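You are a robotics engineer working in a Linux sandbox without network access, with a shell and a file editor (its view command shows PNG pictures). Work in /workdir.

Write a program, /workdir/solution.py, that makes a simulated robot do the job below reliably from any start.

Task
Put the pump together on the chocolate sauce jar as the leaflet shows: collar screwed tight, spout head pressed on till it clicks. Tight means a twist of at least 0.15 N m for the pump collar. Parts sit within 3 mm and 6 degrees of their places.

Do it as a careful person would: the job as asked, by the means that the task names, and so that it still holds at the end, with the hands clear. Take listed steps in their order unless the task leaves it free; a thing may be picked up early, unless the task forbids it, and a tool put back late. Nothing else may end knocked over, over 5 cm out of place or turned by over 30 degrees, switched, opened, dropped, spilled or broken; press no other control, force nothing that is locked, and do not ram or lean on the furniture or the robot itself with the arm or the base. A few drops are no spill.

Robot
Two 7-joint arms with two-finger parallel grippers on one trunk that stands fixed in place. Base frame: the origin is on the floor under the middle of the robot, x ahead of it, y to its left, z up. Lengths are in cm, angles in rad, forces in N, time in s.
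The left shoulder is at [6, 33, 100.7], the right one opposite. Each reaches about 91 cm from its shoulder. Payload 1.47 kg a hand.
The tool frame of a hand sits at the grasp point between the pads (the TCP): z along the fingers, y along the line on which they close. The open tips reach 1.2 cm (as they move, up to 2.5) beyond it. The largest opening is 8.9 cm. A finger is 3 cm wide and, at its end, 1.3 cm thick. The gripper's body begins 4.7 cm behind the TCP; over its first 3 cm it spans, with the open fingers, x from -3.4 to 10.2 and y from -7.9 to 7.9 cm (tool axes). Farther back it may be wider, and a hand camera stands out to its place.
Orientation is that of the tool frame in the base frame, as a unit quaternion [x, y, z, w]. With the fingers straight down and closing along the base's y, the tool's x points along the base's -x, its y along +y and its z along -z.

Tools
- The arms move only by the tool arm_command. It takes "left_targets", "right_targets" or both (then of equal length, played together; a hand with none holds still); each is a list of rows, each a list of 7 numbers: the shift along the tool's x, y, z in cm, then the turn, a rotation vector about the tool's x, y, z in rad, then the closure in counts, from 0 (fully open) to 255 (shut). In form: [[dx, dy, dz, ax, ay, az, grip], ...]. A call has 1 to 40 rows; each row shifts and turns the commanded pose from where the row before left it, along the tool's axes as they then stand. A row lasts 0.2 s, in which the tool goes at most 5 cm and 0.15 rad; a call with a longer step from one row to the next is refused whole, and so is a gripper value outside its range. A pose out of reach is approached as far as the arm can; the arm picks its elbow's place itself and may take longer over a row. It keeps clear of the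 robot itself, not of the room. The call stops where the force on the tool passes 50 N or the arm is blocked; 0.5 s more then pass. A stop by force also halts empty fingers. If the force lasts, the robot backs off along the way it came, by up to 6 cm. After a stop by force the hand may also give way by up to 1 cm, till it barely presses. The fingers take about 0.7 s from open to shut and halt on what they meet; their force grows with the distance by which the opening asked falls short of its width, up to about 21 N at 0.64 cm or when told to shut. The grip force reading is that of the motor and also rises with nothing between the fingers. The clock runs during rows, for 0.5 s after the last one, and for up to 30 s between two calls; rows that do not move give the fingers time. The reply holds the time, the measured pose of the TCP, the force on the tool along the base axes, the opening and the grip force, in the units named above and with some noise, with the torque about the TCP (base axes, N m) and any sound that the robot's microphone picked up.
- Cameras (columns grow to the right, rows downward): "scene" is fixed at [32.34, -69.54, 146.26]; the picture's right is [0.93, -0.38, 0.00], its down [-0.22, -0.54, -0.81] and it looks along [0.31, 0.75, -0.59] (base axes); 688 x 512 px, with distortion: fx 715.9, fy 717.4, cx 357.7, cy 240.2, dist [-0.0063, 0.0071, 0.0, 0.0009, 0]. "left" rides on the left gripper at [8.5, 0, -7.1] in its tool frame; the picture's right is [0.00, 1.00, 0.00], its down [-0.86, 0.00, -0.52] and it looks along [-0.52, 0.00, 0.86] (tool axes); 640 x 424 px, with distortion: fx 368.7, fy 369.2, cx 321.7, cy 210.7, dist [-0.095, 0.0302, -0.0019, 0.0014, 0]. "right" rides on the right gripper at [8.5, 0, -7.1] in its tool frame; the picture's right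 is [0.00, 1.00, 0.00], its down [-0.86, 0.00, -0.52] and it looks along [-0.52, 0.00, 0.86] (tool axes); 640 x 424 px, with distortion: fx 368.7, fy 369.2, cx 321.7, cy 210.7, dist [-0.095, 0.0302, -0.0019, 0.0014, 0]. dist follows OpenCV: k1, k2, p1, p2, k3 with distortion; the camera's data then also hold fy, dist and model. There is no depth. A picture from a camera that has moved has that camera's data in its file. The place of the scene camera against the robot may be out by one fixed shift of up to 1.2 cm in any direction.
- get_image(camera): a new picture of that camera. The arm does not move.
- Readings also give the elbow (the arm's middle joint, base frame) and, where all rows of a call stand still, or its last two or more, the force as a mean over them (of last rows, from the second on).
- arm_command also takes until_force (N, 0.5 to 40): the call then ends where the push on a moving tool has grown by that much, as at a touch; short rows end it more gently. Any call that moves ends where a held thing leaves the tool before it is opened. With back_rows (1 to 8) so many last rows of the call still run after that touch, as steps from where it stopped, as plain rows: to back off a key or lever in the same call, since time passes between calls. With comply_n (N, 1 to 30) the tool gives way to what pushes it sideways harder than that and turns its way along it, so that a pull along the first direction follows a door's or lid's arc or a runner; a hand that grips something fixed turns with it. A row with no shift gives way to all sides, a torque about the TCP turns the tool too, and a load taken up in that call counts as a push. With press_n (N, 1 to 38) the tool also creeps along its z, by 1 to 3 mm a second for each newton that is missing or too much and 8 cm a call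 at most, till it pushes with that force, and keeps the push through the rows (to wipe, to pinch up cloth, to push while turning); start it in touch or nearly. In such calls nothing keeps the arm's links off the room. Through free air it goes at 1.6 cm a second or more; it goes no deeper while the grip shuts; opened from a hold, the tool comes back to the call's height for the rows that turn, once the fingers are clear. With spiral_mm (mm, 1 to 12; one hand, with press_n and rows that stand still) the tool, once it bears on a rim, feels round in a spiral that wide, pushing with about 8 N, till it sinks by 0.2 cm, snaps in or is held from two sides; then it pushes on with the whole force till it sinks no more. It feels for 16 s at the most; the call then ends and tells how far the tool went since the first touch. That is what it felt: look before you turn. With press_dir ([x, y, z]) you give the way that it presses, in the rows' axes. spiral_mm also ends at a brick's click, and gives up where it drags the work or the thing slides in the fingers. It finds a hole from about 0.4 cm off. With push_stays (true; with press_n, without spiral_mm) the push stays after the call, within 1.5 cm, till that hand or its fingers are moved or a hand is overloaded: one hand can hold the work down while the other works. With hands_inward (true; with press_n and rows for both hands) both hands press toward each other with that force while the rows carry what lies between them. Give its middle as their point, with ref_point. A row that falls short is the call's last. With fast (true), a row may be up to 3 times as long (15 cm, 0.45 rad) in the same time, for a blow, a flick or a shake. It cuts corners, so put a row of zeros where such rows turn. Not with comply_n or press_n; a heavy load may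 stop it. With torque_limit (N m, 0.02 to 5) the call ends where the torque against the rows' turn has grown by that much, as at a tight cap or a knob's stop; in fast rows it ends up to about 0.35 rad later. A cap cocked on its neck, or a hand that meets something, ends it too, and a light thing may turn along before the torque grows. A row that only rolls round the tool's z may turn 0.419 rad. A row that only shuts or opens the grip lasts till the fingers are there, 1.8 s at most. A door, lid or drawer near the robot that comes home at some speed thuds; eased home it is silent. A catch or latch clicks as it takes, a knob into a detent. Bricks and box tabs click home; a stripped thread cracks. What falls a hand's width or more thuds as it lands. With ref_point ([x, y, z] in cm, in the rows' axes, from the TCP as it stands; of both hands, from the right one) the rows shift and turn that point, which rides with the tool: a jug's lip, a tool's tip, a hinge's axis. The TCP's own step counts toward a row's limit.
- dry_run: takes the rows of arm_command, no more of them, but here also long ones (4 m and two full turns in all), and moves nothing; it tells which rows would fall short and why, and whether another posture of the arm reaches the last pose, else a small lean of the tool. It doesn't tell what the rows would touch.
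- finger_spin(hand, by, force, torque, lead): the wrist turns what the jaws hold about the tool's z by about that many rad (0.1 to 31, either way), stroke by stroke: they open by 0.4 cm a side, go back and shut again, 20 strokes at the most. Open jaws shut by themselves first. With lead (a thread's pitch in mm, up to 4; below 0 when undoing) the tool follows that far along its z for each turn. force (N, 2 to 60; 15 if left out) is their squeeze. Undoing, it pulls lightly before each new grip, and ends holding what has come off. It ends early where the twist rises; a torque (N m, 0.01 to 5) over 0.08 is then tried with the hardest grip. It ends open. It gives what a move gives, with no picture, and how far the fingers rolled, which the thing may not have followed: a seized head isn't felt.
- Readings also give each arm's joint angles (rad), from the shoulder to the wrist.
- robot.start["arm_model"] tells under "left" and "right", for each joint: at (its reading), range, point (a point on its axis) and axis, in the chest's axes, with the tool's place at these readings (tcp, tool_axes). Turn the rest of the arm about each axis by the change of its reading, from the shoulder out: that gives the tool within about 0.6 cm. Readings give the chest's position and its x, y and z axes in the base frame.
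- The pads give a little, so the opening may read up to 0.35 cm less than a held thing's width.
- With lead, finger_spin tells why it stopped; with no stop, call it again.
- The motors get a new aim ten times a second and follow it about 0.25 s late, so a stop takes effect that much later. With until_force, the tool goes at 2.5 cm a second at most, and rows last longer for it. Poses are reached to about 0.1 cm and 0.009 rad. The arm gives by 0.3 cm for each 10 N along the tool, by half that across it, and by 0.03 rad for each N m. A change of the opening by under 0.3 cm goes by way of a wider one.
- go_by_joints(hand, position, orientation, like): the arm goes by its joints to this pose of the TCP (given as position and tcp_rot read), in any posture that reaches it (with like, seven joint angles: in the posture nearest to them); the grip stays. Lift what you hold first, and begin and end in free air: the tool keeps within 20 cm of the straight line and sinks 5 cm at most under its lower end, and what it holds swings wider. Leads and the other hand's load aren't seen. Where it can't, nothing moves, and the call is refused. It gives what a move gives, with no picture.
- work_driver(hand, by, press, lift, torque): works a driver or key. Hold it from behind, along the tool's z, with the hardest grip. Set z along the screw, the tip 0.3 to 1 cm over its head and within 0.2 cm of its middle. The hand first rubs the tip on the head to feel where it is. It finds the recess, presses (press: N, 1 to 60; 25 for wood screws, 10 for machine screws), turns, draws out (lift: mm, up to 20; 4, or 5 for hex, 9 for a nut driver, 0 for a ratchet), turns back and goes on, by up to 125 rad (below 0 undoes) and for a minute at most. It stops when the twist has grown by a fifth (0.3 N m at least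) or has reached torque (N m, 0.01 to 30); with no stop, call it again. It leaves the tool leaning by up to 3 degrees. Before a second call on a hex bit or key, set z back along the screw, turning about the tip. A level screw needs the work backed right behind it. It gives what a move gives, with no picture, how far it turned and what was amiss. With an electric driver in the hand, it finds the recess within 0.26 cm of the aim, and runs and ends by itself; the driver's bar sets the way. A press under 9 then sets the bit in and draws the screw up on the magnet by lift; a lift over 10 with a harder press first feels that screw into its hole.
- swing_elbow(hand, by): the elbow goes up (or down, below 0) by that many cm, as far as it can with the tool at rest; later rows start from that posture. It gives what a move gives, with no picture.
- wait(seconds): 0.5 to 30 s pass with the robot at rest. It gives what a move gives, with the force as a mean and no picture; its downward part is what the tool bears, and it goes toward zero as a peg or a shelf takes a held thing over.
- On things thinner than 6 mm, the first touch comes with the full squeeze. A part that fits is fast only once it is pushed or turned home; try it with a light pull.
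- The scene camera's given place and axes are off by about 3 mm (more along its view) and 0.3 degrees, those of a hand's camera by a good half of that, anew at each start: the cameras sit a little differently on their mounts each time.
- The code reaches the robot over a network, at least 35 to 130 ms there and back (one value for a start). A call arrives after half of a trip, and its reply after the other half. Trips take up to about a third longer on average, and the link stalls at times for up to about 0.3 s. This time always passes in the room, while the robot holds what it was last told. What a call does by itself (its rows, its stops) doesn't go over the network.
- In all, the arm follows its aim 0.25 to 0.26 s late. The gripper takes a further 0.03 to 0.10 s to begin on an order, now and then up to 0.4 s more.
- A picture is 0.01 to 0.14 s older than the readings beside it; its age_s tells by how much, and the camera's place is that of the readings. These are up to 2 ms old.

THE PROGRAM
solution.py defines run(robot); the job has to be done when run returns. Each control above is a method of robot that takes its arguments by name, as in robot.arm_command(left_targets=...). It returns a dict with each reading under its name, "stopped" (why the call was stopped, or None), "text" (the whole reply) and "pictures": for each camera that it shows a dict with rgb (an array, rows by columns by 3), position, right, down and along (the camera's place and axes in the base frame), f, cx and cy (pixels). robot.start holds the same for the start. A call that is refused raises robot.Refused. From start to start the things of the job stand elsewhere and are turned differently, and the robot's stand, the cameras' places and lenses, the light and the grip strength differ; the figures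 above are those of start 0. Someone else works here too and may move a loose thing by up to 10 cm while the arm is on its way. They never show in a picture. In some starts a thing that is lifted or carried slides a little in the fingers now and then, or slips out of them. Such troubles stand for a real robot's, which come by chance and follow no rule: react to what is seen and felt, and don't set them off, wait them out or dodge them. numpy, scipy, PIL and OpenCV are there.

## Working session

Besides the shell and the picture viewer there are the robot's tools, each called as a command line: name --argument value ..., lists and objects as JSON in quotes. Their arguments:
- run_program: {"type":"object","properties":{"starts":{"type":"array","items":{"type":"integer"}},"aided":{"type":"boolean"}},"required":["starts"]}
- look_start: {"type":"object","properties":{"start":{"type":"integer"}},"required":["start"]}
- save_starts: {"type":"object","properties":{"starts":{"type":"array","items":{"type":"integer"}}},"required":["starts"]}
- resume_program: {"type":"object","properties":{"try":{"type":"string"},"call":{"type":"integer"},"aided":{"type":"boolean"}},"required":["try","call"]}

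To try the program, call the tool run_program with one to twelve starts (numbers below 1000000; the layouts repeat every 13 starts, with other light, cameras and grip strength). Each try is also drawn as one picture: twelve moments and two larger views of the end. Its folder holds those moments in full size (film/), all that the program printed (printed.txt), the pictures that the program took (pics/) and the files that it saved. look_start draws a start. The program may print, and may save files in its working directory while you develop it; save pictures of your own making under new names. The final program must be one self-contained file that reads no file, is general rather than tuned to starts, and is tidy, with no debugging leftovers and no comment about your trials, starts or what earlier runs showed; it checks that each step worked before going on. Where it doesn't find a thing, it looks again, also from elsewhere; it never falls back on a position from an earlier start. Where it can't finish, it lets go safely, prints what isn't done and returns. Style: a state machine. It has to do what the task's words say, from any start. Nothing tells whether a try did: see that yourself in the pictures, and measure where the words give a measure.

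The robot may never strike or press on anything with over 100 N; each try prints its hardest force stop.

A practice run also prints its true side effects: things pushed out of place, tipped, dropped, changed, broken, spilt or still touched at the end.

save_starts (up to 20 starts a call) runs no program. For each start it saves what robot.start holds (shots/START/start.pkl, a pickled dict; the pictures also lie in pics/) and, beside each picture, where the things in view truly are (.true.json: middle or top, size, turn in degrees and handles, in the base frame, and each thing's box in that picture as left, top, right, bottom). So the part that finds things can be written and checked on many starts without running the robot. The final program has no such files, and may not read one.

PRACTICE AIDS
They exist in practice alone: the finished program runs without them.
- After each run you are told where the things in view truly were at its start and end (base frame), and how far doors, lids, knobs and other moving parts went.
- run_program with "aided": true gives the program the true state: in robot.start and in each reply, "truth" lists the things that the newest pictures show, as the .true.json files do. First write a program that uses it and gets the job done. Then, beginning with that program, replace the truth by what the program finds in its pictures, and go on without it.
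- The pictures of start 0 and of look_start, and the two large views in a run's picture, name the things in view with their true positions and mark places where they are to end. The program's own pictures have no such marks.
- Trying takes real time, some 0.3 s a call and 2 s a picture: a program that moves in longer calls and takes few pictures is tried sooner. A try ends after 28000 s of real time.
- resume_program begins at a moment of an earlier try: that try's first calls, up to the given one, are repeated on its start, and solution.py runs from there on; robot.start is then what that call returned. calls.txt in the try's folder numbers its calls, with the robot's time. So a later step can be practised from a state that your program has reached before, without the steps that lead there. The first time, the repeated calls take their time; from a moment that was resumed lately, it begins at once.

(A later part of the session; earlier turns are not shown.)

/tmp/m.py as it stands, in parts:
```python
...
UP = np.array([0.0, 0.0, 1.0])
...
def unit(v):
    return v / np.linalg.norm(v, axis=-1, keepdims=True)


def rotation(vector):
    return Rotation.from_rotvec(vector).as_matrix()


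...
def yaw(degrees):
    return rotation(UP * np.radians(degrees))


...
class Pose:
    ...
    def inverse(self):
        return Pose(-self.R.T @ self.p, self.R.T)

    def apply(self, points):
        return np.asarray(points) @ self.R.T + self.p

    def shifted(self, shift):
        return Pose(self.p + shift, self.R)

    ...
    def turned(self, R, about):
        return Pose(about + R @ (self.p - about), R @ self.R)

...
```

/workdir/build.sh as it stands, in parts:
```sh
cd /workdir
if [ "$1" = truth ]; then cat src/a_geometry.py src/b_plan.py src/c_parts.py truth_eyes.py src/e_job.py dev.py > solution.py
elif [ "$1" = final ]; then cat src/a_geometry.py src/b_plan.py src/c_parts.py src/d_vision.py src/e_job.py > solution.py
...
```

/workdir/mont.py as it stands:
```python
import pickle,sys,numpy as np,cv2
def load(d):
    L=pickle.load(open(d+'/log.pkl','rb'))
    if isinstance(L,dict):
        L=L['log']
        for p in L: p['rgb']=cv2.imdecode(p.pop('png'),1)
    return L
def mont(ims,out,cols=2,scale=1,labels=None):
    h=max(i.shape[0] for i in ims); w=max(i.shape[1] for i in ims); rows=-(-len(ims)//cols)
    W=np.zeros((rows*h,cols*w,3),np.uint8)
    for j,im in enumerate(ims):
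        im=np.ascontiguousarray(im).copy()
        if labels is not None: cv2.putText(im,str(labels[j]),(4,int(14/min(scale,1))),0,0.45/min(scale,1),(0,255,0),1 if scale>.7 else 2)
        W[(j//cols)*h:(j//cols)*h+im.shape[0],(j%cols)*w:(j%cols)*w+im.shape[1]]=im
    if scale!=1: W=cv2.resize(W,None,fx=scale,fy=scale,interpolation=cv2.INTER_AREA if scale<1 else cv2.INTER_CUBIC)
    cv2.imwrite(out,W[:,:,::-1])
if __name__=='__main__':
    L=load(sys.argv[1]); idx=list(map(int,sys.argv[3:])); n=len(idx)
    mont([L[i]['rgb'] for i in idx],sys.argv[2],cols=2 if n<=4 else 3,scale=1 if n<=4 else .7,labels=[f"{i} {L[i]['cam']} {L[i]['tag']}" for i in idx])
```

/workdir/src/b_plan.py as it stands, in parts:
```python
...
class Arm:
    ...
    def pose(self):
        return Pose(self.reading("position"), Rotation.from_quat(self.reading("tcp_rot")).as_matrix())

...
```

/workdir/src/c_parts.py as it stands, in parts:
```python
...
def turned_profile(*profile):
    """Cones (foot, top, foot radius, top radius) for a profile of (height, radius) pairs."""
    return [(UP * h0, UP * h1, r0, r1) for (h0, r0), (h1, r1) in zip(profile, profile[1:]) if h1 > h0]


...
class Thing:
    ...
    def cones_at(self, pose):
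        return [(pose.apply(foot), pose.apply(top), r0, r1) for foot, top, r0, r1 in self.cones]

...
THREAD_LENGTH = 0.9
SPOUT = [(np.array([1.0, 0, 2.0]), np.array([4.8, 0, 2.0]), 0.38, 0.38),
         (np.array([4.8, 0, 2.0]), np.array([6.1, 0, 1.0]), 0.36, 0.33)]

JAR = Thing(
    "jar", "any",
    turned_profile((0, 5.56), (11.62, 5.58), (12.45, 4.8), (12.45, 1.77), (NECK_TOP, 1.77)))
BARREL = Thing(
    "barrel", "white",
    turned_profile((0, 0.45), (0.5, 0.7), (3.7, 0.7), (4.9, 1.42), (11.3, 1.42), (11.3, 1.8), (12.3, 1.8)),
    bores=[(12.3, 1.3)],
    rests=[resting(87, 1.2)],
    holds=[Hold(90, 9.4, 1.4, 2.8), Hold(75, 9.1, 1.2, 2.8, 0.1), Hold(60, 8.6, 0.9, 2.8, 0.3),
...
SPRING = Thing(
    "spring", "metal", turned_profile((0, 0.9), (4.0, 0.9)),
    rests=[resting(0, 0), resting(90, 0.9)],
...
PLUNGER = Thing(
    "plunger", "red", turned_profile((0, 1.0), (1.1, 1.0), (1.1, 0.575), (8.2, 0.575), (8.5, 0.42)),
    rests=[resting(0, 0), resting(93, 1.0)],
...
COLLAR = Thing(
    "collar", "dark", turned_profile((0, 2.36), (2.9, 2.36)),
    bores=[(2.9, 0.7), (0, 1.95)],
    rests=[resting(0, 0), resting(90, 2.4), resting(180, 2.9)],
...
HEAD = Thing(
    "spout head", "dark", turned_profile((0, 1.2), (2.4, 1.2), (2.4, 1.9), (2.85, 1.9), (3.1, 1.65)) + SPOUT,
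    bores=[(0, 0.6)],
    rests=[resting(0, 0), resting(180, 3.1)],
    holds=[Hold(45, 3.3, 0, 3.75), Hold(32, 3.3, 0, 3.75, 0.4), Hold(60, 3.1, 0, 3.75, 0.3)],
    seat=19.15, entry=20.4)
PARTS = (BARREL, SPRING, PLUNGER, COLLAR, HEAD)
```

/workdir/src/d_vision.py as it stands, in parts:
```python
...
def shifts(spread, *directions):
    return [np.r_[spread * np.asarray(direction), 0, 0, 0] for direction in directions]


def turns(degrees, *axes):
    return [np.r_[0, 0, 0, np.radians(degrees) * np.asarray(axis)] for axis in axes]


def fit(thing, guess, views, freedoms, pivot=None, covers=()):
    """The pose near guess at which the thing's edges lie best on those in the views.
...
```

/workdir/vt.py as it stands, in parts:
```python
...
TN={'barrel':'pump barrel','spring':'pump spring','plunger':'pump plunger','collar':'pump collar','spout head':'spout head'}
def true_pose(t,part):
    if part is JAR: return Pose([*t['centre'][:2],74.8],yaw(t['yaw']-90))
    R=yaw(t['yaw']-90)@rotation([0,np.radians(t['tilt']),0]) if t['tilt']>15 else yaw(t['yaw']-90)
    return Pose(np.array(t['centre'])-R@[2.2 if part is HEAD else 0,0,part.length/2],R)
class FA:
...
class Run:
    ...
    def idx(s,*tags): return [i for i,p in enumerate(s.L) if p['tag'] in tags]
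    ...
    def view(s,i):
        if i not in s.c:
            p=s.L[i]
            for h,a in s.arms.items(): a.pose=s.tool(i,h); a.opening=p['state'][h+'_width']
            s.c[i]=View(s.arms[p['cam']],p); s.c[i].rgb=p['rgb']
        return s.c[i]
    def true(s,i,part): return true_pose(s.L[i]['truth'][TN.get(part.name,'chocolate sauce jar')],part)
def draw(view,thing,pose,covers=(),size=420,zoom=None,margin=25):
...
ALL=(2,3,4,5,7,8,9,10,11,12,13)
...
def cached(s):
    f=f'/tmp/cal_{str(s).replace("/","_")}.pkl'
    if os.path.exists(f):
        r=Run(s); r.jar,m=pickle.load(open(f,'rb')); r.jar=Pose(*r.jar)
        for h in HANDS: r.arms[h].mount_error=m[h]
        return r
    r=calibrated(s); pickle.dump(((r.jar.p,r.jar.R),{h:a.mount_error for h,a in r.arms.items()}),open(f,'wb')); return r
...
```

```bash
cd /workdir; python3 - <<'E'
s=open('src/c_parts.py').read()
s=s.replace("(0, 0.45), (0.5, 0.7), (3.7, 0.7), (4.9, 1.42), (11.3, 1.42), (11.3, 1.8), (12.3, 1.8)","(0, 0.5), (0.3, 0.67), (3.6, 0.67), (4.85, 1.4), (11.2, 1.4), (11.2, 1.8), (12.3, 1.8)").replace("[(12.3, 1.3)]","[(12.3, 1.32)]")
s=s.replace("turned_profile((0, 0.9), (4.0, 0.9))","turned_profile((0.05, 0.88), (3.85, 0.88))")
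s=s.replace('''"red", turned_profile((0, 1.0), (1.1, 1.0), (1.1, 0.575), (8.2, 0.575), (8.5, 0.42))''','''"red",
    turned_profile((0, 0.8), (0.25, 1.0), (1.25, 1.0), (1.25, 0.575), (8.3, 0.575), (8.5, 0.5))''')
s=s.replace("turned_profile((0, 2.36), (2.9, 2.36))","turned_profile((0, 2.39), (2.9, 2.33))").replace("(2.9, 0.7), (0, 1.95)","(2.9, 0.645), (0, 1.95)")
s=s.replace('''"dark", turned_profile((0, 1.2), (2.4, 1.2), (2.4, 1.9), (2.85, 1.9), (3.1, 1.65)) + SPOUT''','''"dark",
    turned_profile((0, 1.28), (2.4, 1.28), (2.4, 1.9), (2.85, 1.9), (3.1, 1.62)) + SPOUT''')
s=s.replace('''(np.array([1.0, 0, 2.0]), np.array([4.8, 0, 2.0]), 0.38, 0.38),
         (np.array([4.8, 0, 2.0]), np.array([6.1, 0, 1.0]), 0.36, 0.33)''','''(np.array([1.0, 0, 1.75]), np.array([5.0, 0, 1.75]), 0.4, 0.4),
         (np.array([5.0, 0, 1.75]), np.array([6.0, 0, 0.85]), 0.4, 0.4)''')
open('src/c_parts.py','w').write(s)
E
sed -i 's/part.length\/2\],R)/(2 if part is SPRING else part.length\/2)],R)/' vt.py
cat > ih.py <<'E'
exec(open('/workdir/vt.py').read())
rng=np.random.default_rng(0); E={}; ims=[]
for s in ALL:
    r=cached(s)
    for k,io in enumerate(r.idx('over')):
        p=PARTS[k]; g=[i for i in r.idx('gripped') if i<io][-1]; n=g-1; T=r.true(n,p); c=T.apply(UP*p.length/2)
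        fr=shifts(.6,X,Y)+(turns(5,Z) if p in(BARREL,HEAD) else [])
        for _ in range(3):
            f=fit(p,T.turned(yaw(rng.normal()*3),c).shifted(rng.normal(size=3)*[.4,.4,0]),[r.view(n)],fr,c,JAR.cones_at(r.jar)); e=f.pose.apply(UP*p.length/2)-c
            E.setdefault((p.name,'near'),[]).append([e[0],e[1],0,0,f.support])
        held=r.tool(g).inverse()@f.pose
        a=held.axis*[1,0,1]; w=np.cross(held.axis,unit(a)); held=held.turned(rotation(w),held.apply(UP*p.length/2)); held.p[1]=0
        tool=r.tool(io); P=tool@held; tt=r.L[io]['truth'][TN[p.name]]
        slid=tt['tilt']>1
        for name,vs in(('target',[io-2]),('over',[io]),('both',[io-2,io]),('side',[io,io-1])):
            if name=='both': continue
            tl=r.tool(vs[0]); P=tl@held; Rt=tl.R; piv=tl.apply([0,0,1.])
            for _ in range(3):
                G=P.turned(rotation(Rt[:,1]*np.radians(rng.normal()*3)),piv).shifted(Rt@(rng.normal(size=3)*[.25,0,.25]))
                f=fit(p,G,[r.view(i) for i in vs],shifts(.3,Rt[:,0],Rt[:,2])+turns(4,Rt[:,1])+shifts(.06,Rt[:,1])+(turns(4,Z) if p is HEAD else []),piv)
                fw=np.cross(Rt[:,1],-UP); e=f.pose.p-P.p; row=[e@fw,e@Rt[:,1],e[2],np.degrees((f.pose.axis-P.axis)@fw),f.support]
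                if slid: print('slid',s,p.name,name,np.array(row))
                else: E.setdefault((p.name,name),[]).append(row)
            if s in(3,9) and name!='over': ims.append(draw(r.view(vs[-1]),p,f.pose,size=280,margin=14))
for k,e in sorted(E.items()):
    e=np.array(e); print('%-22s'%' '.join(k),'mean',e.mean(0),'sd',e.std(0),'max',np.abs(e).max(0)[:4],'%.2f'%e[:,4].min())
mont(ims[0:10:2]+ims[1:10:2]+ims[10::2]+ims[11::2],'v/a.png',5)
E
time python3 ih.py
```

```text
slid 3 spout head target [ 0.21  0.02  0.01 -3.65  0.63]
slid 3 spout head target [ 0.19  0.02 -0.01 -3.2   0.61]
slid 3 spout head target [ 0.2   0.02 -0.   -3.44  0.63]
slid 3 spout head over [ 0.01  0.02 -0.07  1.75  0.53]
slid 3 spout head over [ 0.01  0.02 -0.09  1.66  0.47]
slid 3 spout head over [ 0.3   0.02  0.04 -4.39  0.5 ]
slid 3 spout head side [ 0.24  0.02 -0.02 -3.18  0.45]
slid 3 spout head side [ 0.21  0.02 -0.01 -2.5   0.45]
slid 3 spout head side [ 0.25  0.02 -0.02 -3.22  0.45]
slid 4 collar target [ 0.08  0.07  0.15 -5.21  0.6 ]
slid 4 collar target [ 0.07  0.07  0.13 -4.94  0.63]
slid 4 collar target [ 0.08  0.07  0.14 -5.12  0.64]
slid 4 collar over [-0.08  0.07  0.08 -1.46  0.85]
slid 4 collar over [ 0.08  0.07  0.16 -4.88  0.8 ]
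slid 4 collar over [-0.05  0.07  0.08 -2.02  0.84]
slid 4 collar side [-0.13  0.07  0.02 -0.53  0.8 ]
slid 4 collar side [-0.13  0.07  0.02 -0.49  0.8 ]
slid 4 collar side [-0.13  0.07  0.02 -0.49  0.81]
barrel near            mean [-0.01 -0.03  0.    0.    0.95] sd [0.07 0.06 0.   0.   0.04] max [0.13 0.11 0.   0.  ] 0.88
barrel over            mean [-0.02  0.02 -0.01  0.09  0.88] sd [0.2  0.04 0.09 1.86 0.09] max [ 1.01  0.07  0.39 10.17] 0.51
barrel side            mean [ 0.03  0.02 -0.01 -0.2   0.83] sd [0.05 0.04 0.07 0.63 0.1 ] max [0.13 0.07 0.13 2.52] 0.40
barrel target          mean [ 0.06  0.02 -0.02 -0.36  0.78] sd [0.3  0.05 0.1  1.31 0.11] max [1.64 0.1  0.37 7.05] 0.55
collar near            mean [ 0.02 -0.02  0.    0.    1.  ] sd [0.04 0.04 0.   0.   0.01] max [0.07 0.08 0.   0.  ] 0.97
collar over            mean [ 0.07  0.03  0.06 -1.18  0.76] sd [0.11 0.03 0.09 2.37 0.1 ] max [0.35 0.09 0.23 7.65] 0.54
collar side            mean [-0.03  0.03  0.03  1.16  0.78] sd [0.09 0.03 0.04 1.82 0.08] max [0.24 0.09 0.08 4.72] 0.64
collar target          mean [ 0.11  0.05  0.07 -2.49  0.71] sd [0.06 0.05 0.06 1.32 0.06] max [0.25 0.14 0.16 5.05] 0.59
plunger near           mean [ 0.03 -0.06  0.    0.    0.78] sd [0.03 0.05 0.   0.   0.06] max [0.07 0.16 0.   0.  ] 0.67
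plunger over           mean [-0.09 -0.01 -0.18  0.87  0.87] sd [0.17 0.04 0.4  1.87 0.13] max [0.67 0.09 1.1  7.08] 0.50
plunger side           mean [-0.06 -0.    0.07  0.74  0.91] sd [0.05 0.03 0.03 0.78 0.08] max [0.15 0.06 0.12 4.11] 0.56
plunger target         mean [-0.08  0.   -0.09  0.25  0.93] sd [0.18 0.04 0.32 1.58 0.09] max [0.75 0.07 0.61 5.88] 0.65
spout head near        mean [-0.02 -0.03  0.    0.    0.98] sd [0.06 0.08 0.   0.   0.03] max [0.11 0.12 0.   0.  ] 0.90
spout head over        mean [-0.09  0.03  0.25 -0.68  0.57] sd [0.16 0.03 0.4  3.97 0.09] max [0.47 0.08 0.84 7.99] 0.38
spout head side        mean [-0.07  0.02  0.17 -0.75  0.59] sd [0.13 0.03 0.28 2.2  0.1 ] max [0.39 0.07 0.81 4.61] 0.27
spout head target      mean [-0.02  0.04  0.02  0.24  0.7 ] sd [0.13 0.04 0.2  2.14 0.1 ] max [0.28 0.1  0.73 7.82] 0.51
spring near            mean [-0.02  0.01  0.    0.    0.98] sd [0.05 0.05 0.   0.   0.04] max [0.12 0.1  0.   0.  ] 0.86
spring over            mean [-0.13  0.03 -0.17  0.52  0.9 ] sd [0.18 0.04 0.31 2.23 0.06] max [0.51 0.11 0.97 5.2 ] 0.78
spring side            mean [-0.02  0.03 -0.03 -0.96  0.84] sd [0.11 0.04 0.24 1.92 0.06] max [0.24 0.1  0.52 6.41] 0.71
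spring target          mean [-0.15  0.01 -0.08  1.42  0.89] sd [0.17 0.04 0.23 2.47 0.11] max [0.78 0.09 0.67 9.46] 0.63
real	1m30.831s
user	1m47.298s
sys	0m0.665s
```

View /workdir/v/a.png

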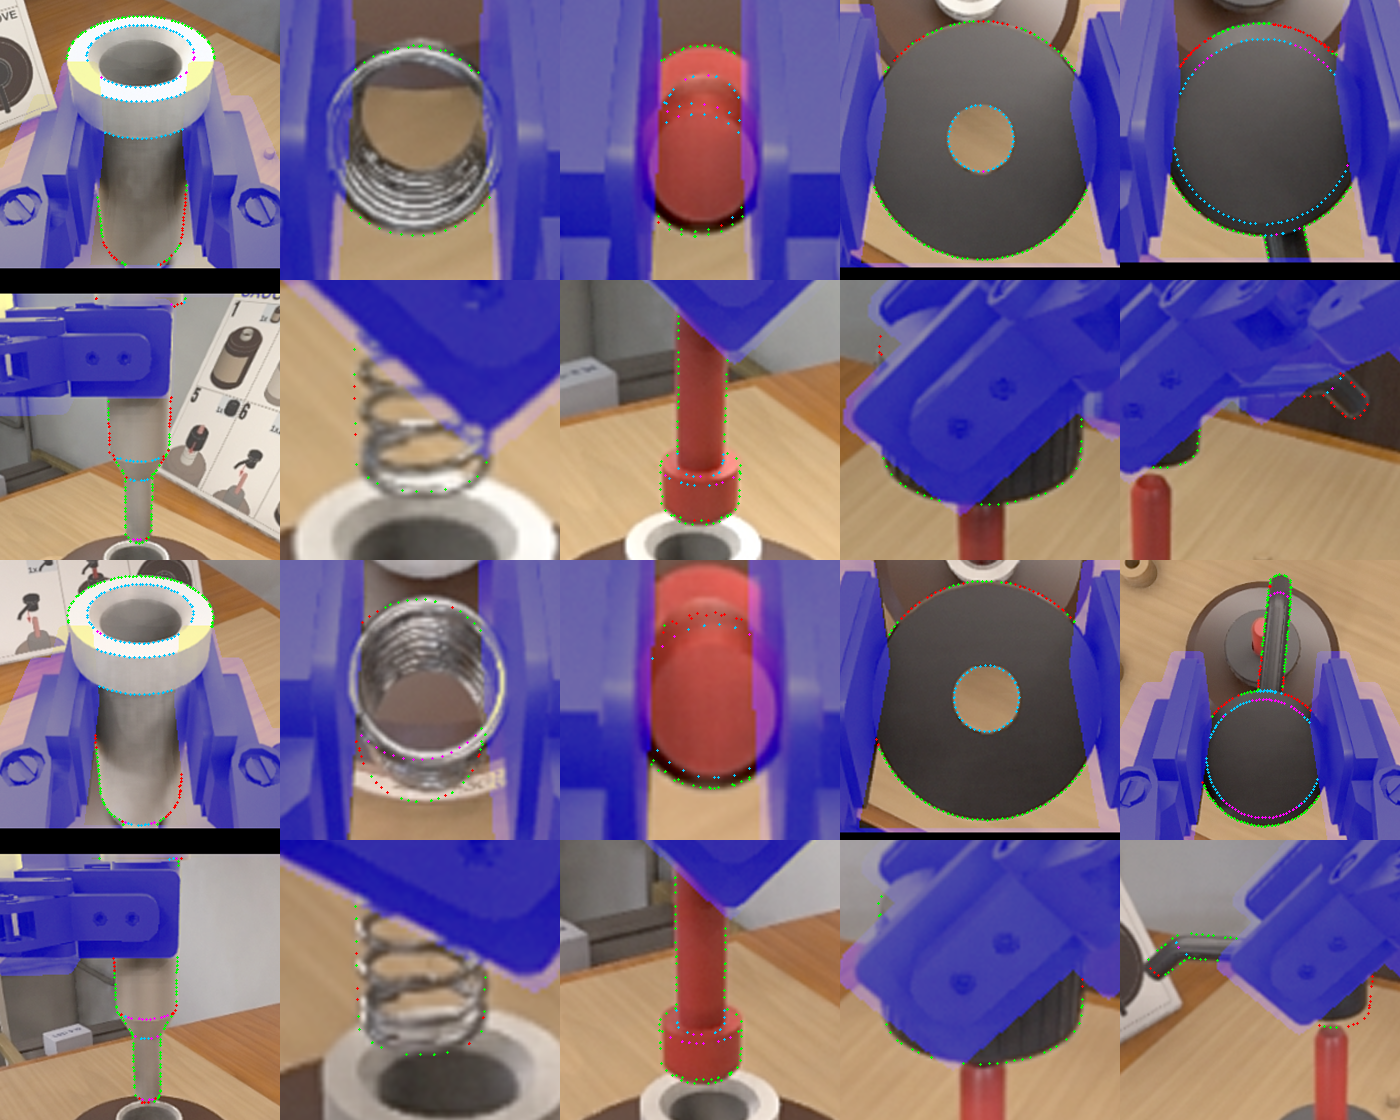

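```bash
cd /workdir; ls; wc -l src/*.py; cat build.sh; cat src/a_geometry.py
```

```text
build.sh
cam.py
crop.py
dev.py
ih.py
kin.py
kin2.py
lib0.py
lib1.py
lib2.py
mm.py
mock.py
mont.py
p2.py
pics
proto.py
runs
shape.py
shots
slides.py
solution.py
src
start0
t2.py
t3.py
t4.py
t5.py
t_ik.py
tab.py
truth_eyes.py
v
vt.py
   98 src/a_geometry.py
  346 src/b_plan.py
  105 src/c_parts.py
  280 src/d_vision.py
  338 src/e_job.py
 1167 total
cd /workdir
if [ "$1" = truth ]; then cat src/a_geometry.py src/b_plan.py src/c_parts.py truth_eyes.py src/e_job.py dev.py > solution.py
elif [ "$1" = final ]; then cat src/a_geometry.py src/b_plan.py src/c_parts.py src/d_vision.py src/e_job.py > solution.py
else cat src/a_geometry.py src/b_plan.py src/c_parts.py src/d_vision.py src/e_job.py dev.py > solution.py; fi
import enum
import itertools
from dataclasses import dataclass, field

import cv2
import numpy as np
from scipy.optimize import least_squares, minimize
from scipy.spatial.transform import Rotation

# ---------------------------------------------------------------------------
# Geometry. Lengths are in cm, in the robot's base frame unless stated.
# ---------------------------------------------------------------------------

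UP = np.array([0.0, 0.0, 1.0])
HANDS = ("left", "right")


def unit(v):
    return v / np.linalg.norm(v, axis=-1, keepdims=True)


def rotation(vector):
    return Rotation.from_rotvec(vector).as_matrix()


def rotation_vector(matrix):
    return Rotation.from_matrix(matrix).as_rotvec()


def yaw(degrees):
    return rotation(UP * np.radians(degrees))


def heading(v):
    return np.degrees(np.arctan2(v[1], v[0]))


def wrap(degrees):
    return (degrees + 180.0) % 360.0 - 180.0


def lean(a, b=UP):
    """The angle between two directions, in degrees."""
    return np.degrees(np.arccos(np.clip(unit(a) @ unit(b), -1.0, 1.0)))


def tool_axes(azimuth, tilt):
    """Fingers leaning out from straight down by tilt towards azimuth, closing level.

    The hand camera is on top for a positive tilt and underneath for a negative one.
    """
    return yaw(azimuth) @ rotation([0.0, -np.radians(tilt), 0.0]) @ np.diag([1.0, -1.0, -1.0])


class Pose:
    """A place p and axes R (as columns)."""

    def __init__(self, p, R=None):
        self.p = np.array(p, float)
        self.R = np.eye(3) if R is None else np.array(R, float)

    def __matmul__(self, other):
        return Pose(self.p + self.R @ other.p, self.R @ other.R)

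    @property
    def axis(self):
        return self.R[:, 2]

    def inverse(self):
        return Pose(-self.R.T @ self.p, self.R.T)

    def apply(self, points):
        return np.asarray(points) @ self.R.T + self.p

    def shifted(self, shift):
        return Pose(self.p + shift, self.R)

    def raised(self, height):
        return self.shifted(UP * height)

    def turned(self, R, about):
        return Pose(about + R @ (self.p - about), R @ self.R)

    def steps_to(self, goal, step, turn):
        """Even steps to goal, of at most step cm and turn rad each."""
        w = rotation_vector(self.R.T @ goal.R)
        n = int(np.ceil(max(np.linalg.norm(goal.p - self.p) / step, np.linalg.norm(w) / turn, 1e-6)))
        return [Pose(self.p + (goal.p - self.p) * k / n, self.R @ rotation(w * k / n))
                for k in range(1, n + 1)]


def along_path(start, poses, step=3.0, turn=0.14):
    steps = [start]
    for pose in poses:
        steps += steps[-1].steps_to(pose, step, turn)
    return steps[1:]
```

```bash
cd /workdir; cat src/b_plan.py
```

```text
# ---------------------------------------------------------------------------
# Kinematics and clearance
# ---------------------------------------------------------------------------

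FULL_OPENING = 8.89
EASY_POSTURE = np.array([-0.6, 1.05, 1.35, 1.8, -1.6, 0.75, 0.9])
POSTURE_SPREAD = np.array([0.5, 0.3, 0.5, 0.4, 1.6, 0.8, 1.8])
LONGEST_SWING = np.array([0.3, 0.3, 0.3, 0.3, 0.4, 0.3, 0.6])


def tip_reach(opening):
    """How far the finger tips reach beyond the TCP."""
    return float(np.interp(opening, [0.0, 2.2, 4.4, 6.7, 8.9], [2.5, 2.5, 2.35, 1.9, 1.2]))


def hand_spheres(opening):
    """The gripper as spheres (x, y, z, radius) in the tool frame."""
    tip, half = tip_reach(opening), opening / 2
    spheres = [(9.3, 0, -8, 2.4), (6, 0, -11, 1.2), (0, 0, -16, 4.6), (0, 0, -20, 4.2), (0, 0, -24, 4.6)]
    spheres += [(x, 0, -6.1, 1.6) for x in (-0.6, 2.0)]
    for s in (-1, 1):
        spheres += [(x, s * (half + 0.65), tip - z, 0.65)
                    for x in (-0.85, 0.0, 0.85) for z in (0.7, 1.8, 2.9, 4.0)]
        spheres += [(x, s * (half + 0.3), tip - 0.3, 0.3) for x in (-1.25, 1.25)]
        spheres += [(x, s * (half + 1.5), tip - 5.3, 1.3) for x in (-0.4, 0.4)]
        spheres += [(0, s * 7.2, -5.3, 1.0), (0, s * 7.3, -6.8, 1.1), (0, s * 5.8, -7.8, 1.1)]
        spheres += [(x, s * y, -6.1, 1.6) for x in (-0.6, 2.0) for y in (1.8, 3.6)]
        spheres += [(0.3, s * 1.8, z, 3.5) for z in (-9.5, -12.5)]
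        spheres += [(-4.5, s * 0.8, z, 1.6) for z in (-8.8, -10.6)]
    return np.array(spheres, float)


def hand_boxes(opening):
    """The gripper as a camera sees it: boxes (by half sizes) drawn out from one point to another."""
    tip, half = tip_reach(opening), opening / 2
    boxes = [([0.7, 0, -6.5], [0, 0, -13], [3.0, 5.5, 1.6])]
    for s in (-1, 1):
        boxes += [([0, s * (half + 0.4), tip - 0.5], [0, s * (half + 0.4), tip - 3.8], [1.5, 0.4, 0.5]),
                  ([0, s * (half + 1.0), tip - 1.5], [0, s * (half + 1.2), tip - 4.0], [1.1, 0.5, 0.5]),
                  ([0, s * (half + 1.4), tip - 5.0], [0, s * (half + 1.4), tip - 5.5], [1.7, 1.1, 1.0]),
                  ([0, s * (half + 1.6), tip - 5.5], [0, s * 5.0, -6.0], [1.3, 1.2, 1.0])]
    return [tuple(np.array(part, float) for part in box) for box in boxes]


def stacked(poses):
    return np.array([pose.p for pose in poses]), np.array([pose.R for pose in poses])


def placed(spheres, p, R):
    """Spheres of a moving frame, for many poses (p, R) of that frame."""
    centres = np.einsum("nij,mj->nmi", R, spheres[:, :3]) + p[:, None]
    return np.concatenate([centres, np.broadcast_to(spheres[:, 3:], (*centres.shape[:2], 1))], 2)


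class Obstacles:
    """The board as a floor, the far side of the table as a wall, and cylinders."""

    def __init__(self, floor, wall, cylinders):
        self.floor, self.wall = floor, wall
        self.cylinders = cylinders

    def gap_to_things(self, spheres):
        centres, gap = spheres[..., :3], self.wall - spheres[..., 0]
        for foot, top, radius in self.cylinders:
            length = np.linalg.norm(top - foot)
            offset = centres - (foot + top) / 2
            height = offset @ ((top - foot) / length)
            out = np.sqrt(np.maximum((offset ** 2).sum(-1) - height ** 2, 0.0)) - radius
            over = np.abs(height) - length / 2
            gap = np.minimum(gap, np.hypot(np.maximum(out, 0), np.maximum(over, 0))
                             + np.minimum(np.maximum(out, over), 0))
        return (gap - spheres[..., 3]).min(-1)

    def gap_to_floor(self, spheres):
        return (spheres[..., 2] - spheres[..., 3]).min(-1) - self.floor

    def gap(self, spheres):
        return np.minimum(self.gap_to_things(spheres), self.gap_to_floor(spheres))


class Kinematics:
    """One arm's model. Joint angles q come in batches, one posture to a row."""

    def __init__(self, start, hand):
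        model, chest = start["arm_model"][hand], np.array(start["chest position"])
        self.side = 1 if hand == "left" else -1
        self.at = np.array(model["at"])
        self.low, self.high = np.array(model["range"]).T
        self.points = np.array(model["point"]) + chest
        self.axes = unit(np.array(model["axis"]))
        self.cross = np.array([np.cross(np.eye(3), axis) for axis in self.axes])
        self.tool = Pose(np.array(model["tcp"]) + chest, np.array(model["tool_axes"]).T)
        self.shoulder = self.points[0]
        spread = np.random.default_rng(0).normal(size=(48, 7)) * POSTURE_SPREAD
        spread[:6] = 0
        spread[:6, 6] = np.tile([0.0, -2.0, -3.4], 2)
        spread[3:6, 4:6] = 1.6, -1.6
        self.seeds = np.clip(EASY_POSTURE + spread, self.low, self.high)

    def forward(self, q):
        """The TCP's place and axes, and a point on each joint's axis with that axis."""
        R, shift = np.tile(np.eye(3), (len(q), 1, 1)), np.zeros((len(q), 3))
        points, axes = np.empty((2, len(q), 7, 3))
        angle = (q - self.at)[..., None, None]
        for i, K in enumerate(self.cross):
            points[:, i], axes[:, i] = R @ self.points[i] + shift, R @ self.axes[i]
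            R = R @ (np.eye(3) + np.sin(angle[:, i]) * K + (1 - np.cos(angle[:, i])) * (K @ K))
            shift = points[:, i] - R @ self.points[i]
        return R @ self.tool.p + shift, R @ self.tool.R, points, axes

    @staticmethod
    def jacobian(p, points, axes):
        return np.concatenate([np.cross(axes, p[:, None] - points) / 30, axes], 2).transpose(0, 2, 1)

    def solve(self, pose, q, rounds):
        """Least-motion steps from q to the pose, as the arm makes them; also who got there."""
        for _ in range(rounds + 1):
            p, R, points, axes = self.forward(q)
            error = np.c_[(pose.p - p) / 30, rotation_vector(pose.R @ R.transpose(0, 2, 1))]
            J = self.jacobian(p, points, axes)
            JT = J.transpose(0, 2, 1)
            step = (JT @ np.linalg.solve(J @ JT + 5e-4 * np.eye(6), error[..., None]))[..., 0]
            step *= np.minimum(1, 0.4 / (np.abs(step).max(1, keepdims=True) + 1e-9))
            q = np.clip(q + step, self.low, self.high)
        return q, np.abs(error).max(1) < 3e-3

    def solve_place(self, places, q):
        """The postures nearest to q that put the TCP at these places, however it is turned."""
        for _ in range(12):
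            p, _, points, axes = self.forward(q)
            J = self.jacobian(p, points, axes)[:, :3]
            JT = J.transpose(0, 2, 1)
            step = (JT @ np.linalg.solve(J @ JT + 0.02 * np.eye(3), (places - p)[..., None] / 30))[..., 0]
            q = np.clip(q + step, self.low + 0.05, self.high - 0.05)
        return q

    def strain(self, q):
        """0 for an easy posture, more near a joint's end or a singular one, infinite at them."""
        p, _, points, axes = self.forward(q)
        agility = np.linalg.svd(self.jacobian(p, points, axes), compute_uv=False)[:, -1]
        margin = np.minimum(q - self.low, self.high - q).min(1)
        margin = np.minimum(margin, np.minimum(2.95 - q[:, 3], 2.4 - q[:, 5]))
        elbow = points[:, 3] - self.shoulder
        reach = unit(points[:, 5] - self.shoulder)
        outward = unit(np.cross(UP, reach))
        swivel = np.arctan2(self.side * (elbow * outward).sum(1), (elbow * np.cross(reach, outward)).sum(1))
        strain = (np.maximum(0, 1 - agility / 0.22) * 2 + np.maximum(0, 1 - margin / 0.6) * 1.5
                  + np.maximum(0, np.abs(swivel - 0.8) - 0.4))
        return np.where((agility < 0.045) | (margin < 0.1), np.inf, strain)

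    def follow(self, q, poses):
        """The postures along the poses, and the worst strain up to each."""
        postures, strains, worst = [], [], np.zeros(len(q))
        for pose in poses:
            q, there = self.solve(pose, q, 3)
            worst = np.maximum(worst, np.where(there, self.strain(q), np.inf))
            postures.append(q)
            strains.append(worst)
        return np.array(postures), np.array(strains)

    def link_spheres(self, q):
        points = self.forward(q)[2]
        shoulder, elbow, wrist, flange = points[:, 0], points[:, 3], points[:, 5], points[:, 6]
        centres = [shoulder, (shoulder + elbow) / 2, elbow, (2 * elbow + wrist) / 3,
                   (elbow + 2 * wrist) / 3, wrist, flange]
        radii = np.broadcast_to([[8.0], [9.0], [9.5], [9.0], [8.0], [7.5], [4.5]], (len(q), 7, 1))
        return np.concatenate([np.stack(centres, 1), radii], 2)


class Arm:
    """One arm: its readings, its moves, and routes that keep it clear of the table's things."""

    def __init__(self, robot, hand, readings):
        self.robot, self.hand, self.readings = robot, hand, readings
        self.model = Kinematics(robot.start, hand)
        self.aim = self.pose
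        self.closure = 0
        self.load = np.zeros((0, 4))
        self.mount_error = np.zeros(6)
        self.other = None

    def reading(self, name):
        return np.array(self.readings[f"{self.hand}_{name}"], float)

    @property
    def pose(self):
        return Pose(self.reading("position"), Rotation.from_quat(self.reading("tcp_rot")).as_matrix())

    @property
    def q(self):
        return self.reading("joint angles")

    @property
    def opening(self):
        return float(self.reading("width"))

    def note(self, reply):
        self.readings.update(reply)
        return reply

    def move(self, *poses, step=3.0, turn=0.14, still=0, **options):
        """Straight moves through the poses, then still rows. Returns the last reply."""
        steps = along_path(self.aim, poses, step, turn)
        steps += [(steps or [self.aim])[-1]] * still
        for first in range(0, len(steps), 40):
            rows = []
            for pose in steps[first:first + 40]:
                change = self.aim.inverse() @ pose
                rows.append([*change.p.tolist(), *rotation_vector(change.R).tolist(), self.closure])
                self.aim = pose
            reply = self.note(self.robot.arm_command(**{f"{self.hand}_targets": rows}, **options))
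            if reply["stopped"] or "press_n" in options or "comply_n" in options:
                self.aim = self.pose
                break
        return reply

    def settle(self, pose, tolerance=0.15):
        """Take out what the arm has fallen short of a pose in free air."""
        for _ in range(3):
            error = self.pose.inverse() @ pose
            if np.linalg.norm(error.p) < tolerance and np.linalg.norm(rotation_vector(error.R)) < 0.015:
                break
            self.aim = self.pose
            self.move(pose, still=1)

    def grip(self, opening):
        closure = int(np.clip(round(255 * (1 - opening / FULL_OPENING)), 0, 255))
        if closure != self.closure:
            self.closure = closure
            self.move(still=1)

    def spheres(self, q):
        p, R, _, _ = self.model.forward(q)
        hand = np.r_[hand_spheres(self.opening), self.load]
        return np.concatenate([placed(hand, p, R), self.model.link_spheres(q)], 1)

    def gap_to_other(self, spheres):
        other = self.other.spheres(self.other.q[None])[0]
        mine, other = spheres[:, spheres[0, :, 3] > 1.05], other[other[:, 3] > 1.05]
        distance = np.linalg.norm(mine[:, :, None, :3] - other[:, :3], axis=-1)
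        return (distance - mine[:, :, None, 3] - other[:, 3]).min((1, 2))

    def strains(self, poses):
        """For each pose, the strain of the easiest posture that reaches it."""
        seeds = self.model.seeds[:10]
        many = Pose(*(np.repeat(a, len(seeds), 0) for a in stacked(poses)))
        q, there = self.model.solve(many, np.tile(seeds, (len(poses), 1)), 22)
        return np.where(there, self.model.strain(q), np.inf).reshape(len(poses), -1).min(1)

    def posture_for(self, poses, obstacles):
        """The best posture in which to begin a run through the poses, and its strain."""
        model = self.model
        q, there = model.solve(poses[-1], np.r_[model.seeds, self.q[None]], 30)
        q = q[there & np.isfinite(model.strain(q))]
        if not len(q):
            return None, np.inf
        postures, strains = model.follow(q, [poses[-1]] + along_path(poses[-1], poses[-2::-1], 4.0))
        links = model.link_spheres(postures.reshape(-1, 7))
        gap = obstacles.gap(links).reshape(len(postures), -1).min(0)
        cost = (strains[-1] + 0.06 * np.abs(postures[-1] - self.q).sum(1)
                + 0.04 * np.abs(postures[-1] - EASY_POSTURE).sum(1) + np.where(gap < 1.0, np.inf, 0))
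        best = cost.argmin()
        return (postures[-1, best], strains[-1, best]) if np.isfinite(cost[best]) else (None, np.inf)

    def column(self, pose, q, obstacles):
        """Poses with postures, up from this one in steps, drawn in where the reach ends."""
        column = [(pose, q)]
        inward = unit((self.model.shoulder - pose.p) * [1, 1, 0])
        least = min(1.0, obstacles.gap_to_things(self.spheres(q[None]))[0] - 0.3)
        while pose.p[2] < obstacles.floor + 34:
            for pull in (0.0, 2.5, 6.0):
                higher = pose.shifted(UP * 4 + inward * pull)
                postures, strains = self.model.follow(q[None], along_path(pose, [higher], 2.0))
                if (strains[-1, 0] < 2.2 or pull > 5 and np.isfinite(strains[-1, 0])) \
                        and obstacles.gap_to_things(self.spheres(postures[:, 0])).min() > least:
                    break
            else:
                break
            pose, q = higher, postures[-1, 0]
            column.append((pose, q))
        return column

    def is_clear(self, q, obstacles):
        spheres = self.spheres(q)
        return obstacles.gap(spheres).min() > 2.0 and self.gap_to_other(spheres).min() > 2.0

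    def swing_is_clear(self, q0, q1, obstacles):
        q = np.linspace(q0, q1, 3 + int(np.abs(q1 - q0).max() / 0.1))
        p = self.model.forward(q)[0]
        return (np.linalg.norm(p - np.linspace(p[0], p[-1], len(p)), axis=1).max() < 10
                and p[:, 2].min() > min(p[0, 2], p[-1, 2]) - 3.5 and self.is_clear(q, obstacles))

    def swings_between(self, q0, q1, obstacles):
        """Postures that lead from q0 to q1 by short straight swings of the joints, or None."""
        ends = self.model.forward(np.array([q0, q1]))[0]
        count = 2 + int(np.abs((q1 - q0) / LONGEST_SWING).max())
        direct = np.linspace(q0, q1, count)
        for chain in (self.model.solve_place(np.linspace(*ends, count), direct), direct):
            if all(self.swing_is_clear(a, b, obstacles) for a, b in zip(chain, chain[1:])):
                return chain[1:]
        return None

    def swing(self, q, pose=None):
        if pose is None:
            p, R, _, _ = self.model.forward(q[None])
            pose = Pose(p[0], R[0])
        reply = self.note(self.robot.go_by_joints(
            hand=self.hand, position=pose.p.tolist(),
            orientation=Rotation.from_matrix(pose.R).as_quat().tolist(), like=q.tolist()))
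        self.aim = self.pose if reply["stopped"] else pose
        return reply

    def travel(self, poses, obstacles):
        """Go up, across and down to the first pose, in a posture that suits all the poses."""
        model = self.model
        q, strain = self.posture_for(poses, obstacles)
        if q is None:
            return False
        outs, ins = self.column(self.aim, self.q, obstacles), self.column(poses[0], q, obstacles)
        by_joints = None
        for height in np.arange(min(self.aim.p[2], poses[0].p[2]), obstacles.floor + 42, 4.0):
            rise, fall = ([c for c in column if c is column[0] or c[0].p[2] < height + 2]
                          for column in (outs, ins))
            up, down = [p for p, _ in rise[1:]], [p for p, _ in fall[::-1]]
            across = along_path(rise[-1][0], down[:1])
            postures, strains = model.follow(rise[-1][1][None], across + along_path(down[0], down[1:] + poses[1:]))
            if strains[-1, 0] < strain + 0.4 and self.is_clear(postures[:len(across), 0], obstacles):
                self.move(*up, *down, still=1)
                return True
            if by_joints is None:
                stops = self.swings_between(rise[-1][1], fall[-1][1], obstacles)
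                by_joints = None if stops is None else (up, stops, down)
            else:
                break
        if by_joints is None:
            return False
        up, stops, down = by_joints
        if up:
            self.move(*up)
        for stop in stops[:-1]:
            self.swing(stop)
        self.swing(stops[-1], down[0])
        self.move(*down[1:], still=1)
        return True
```

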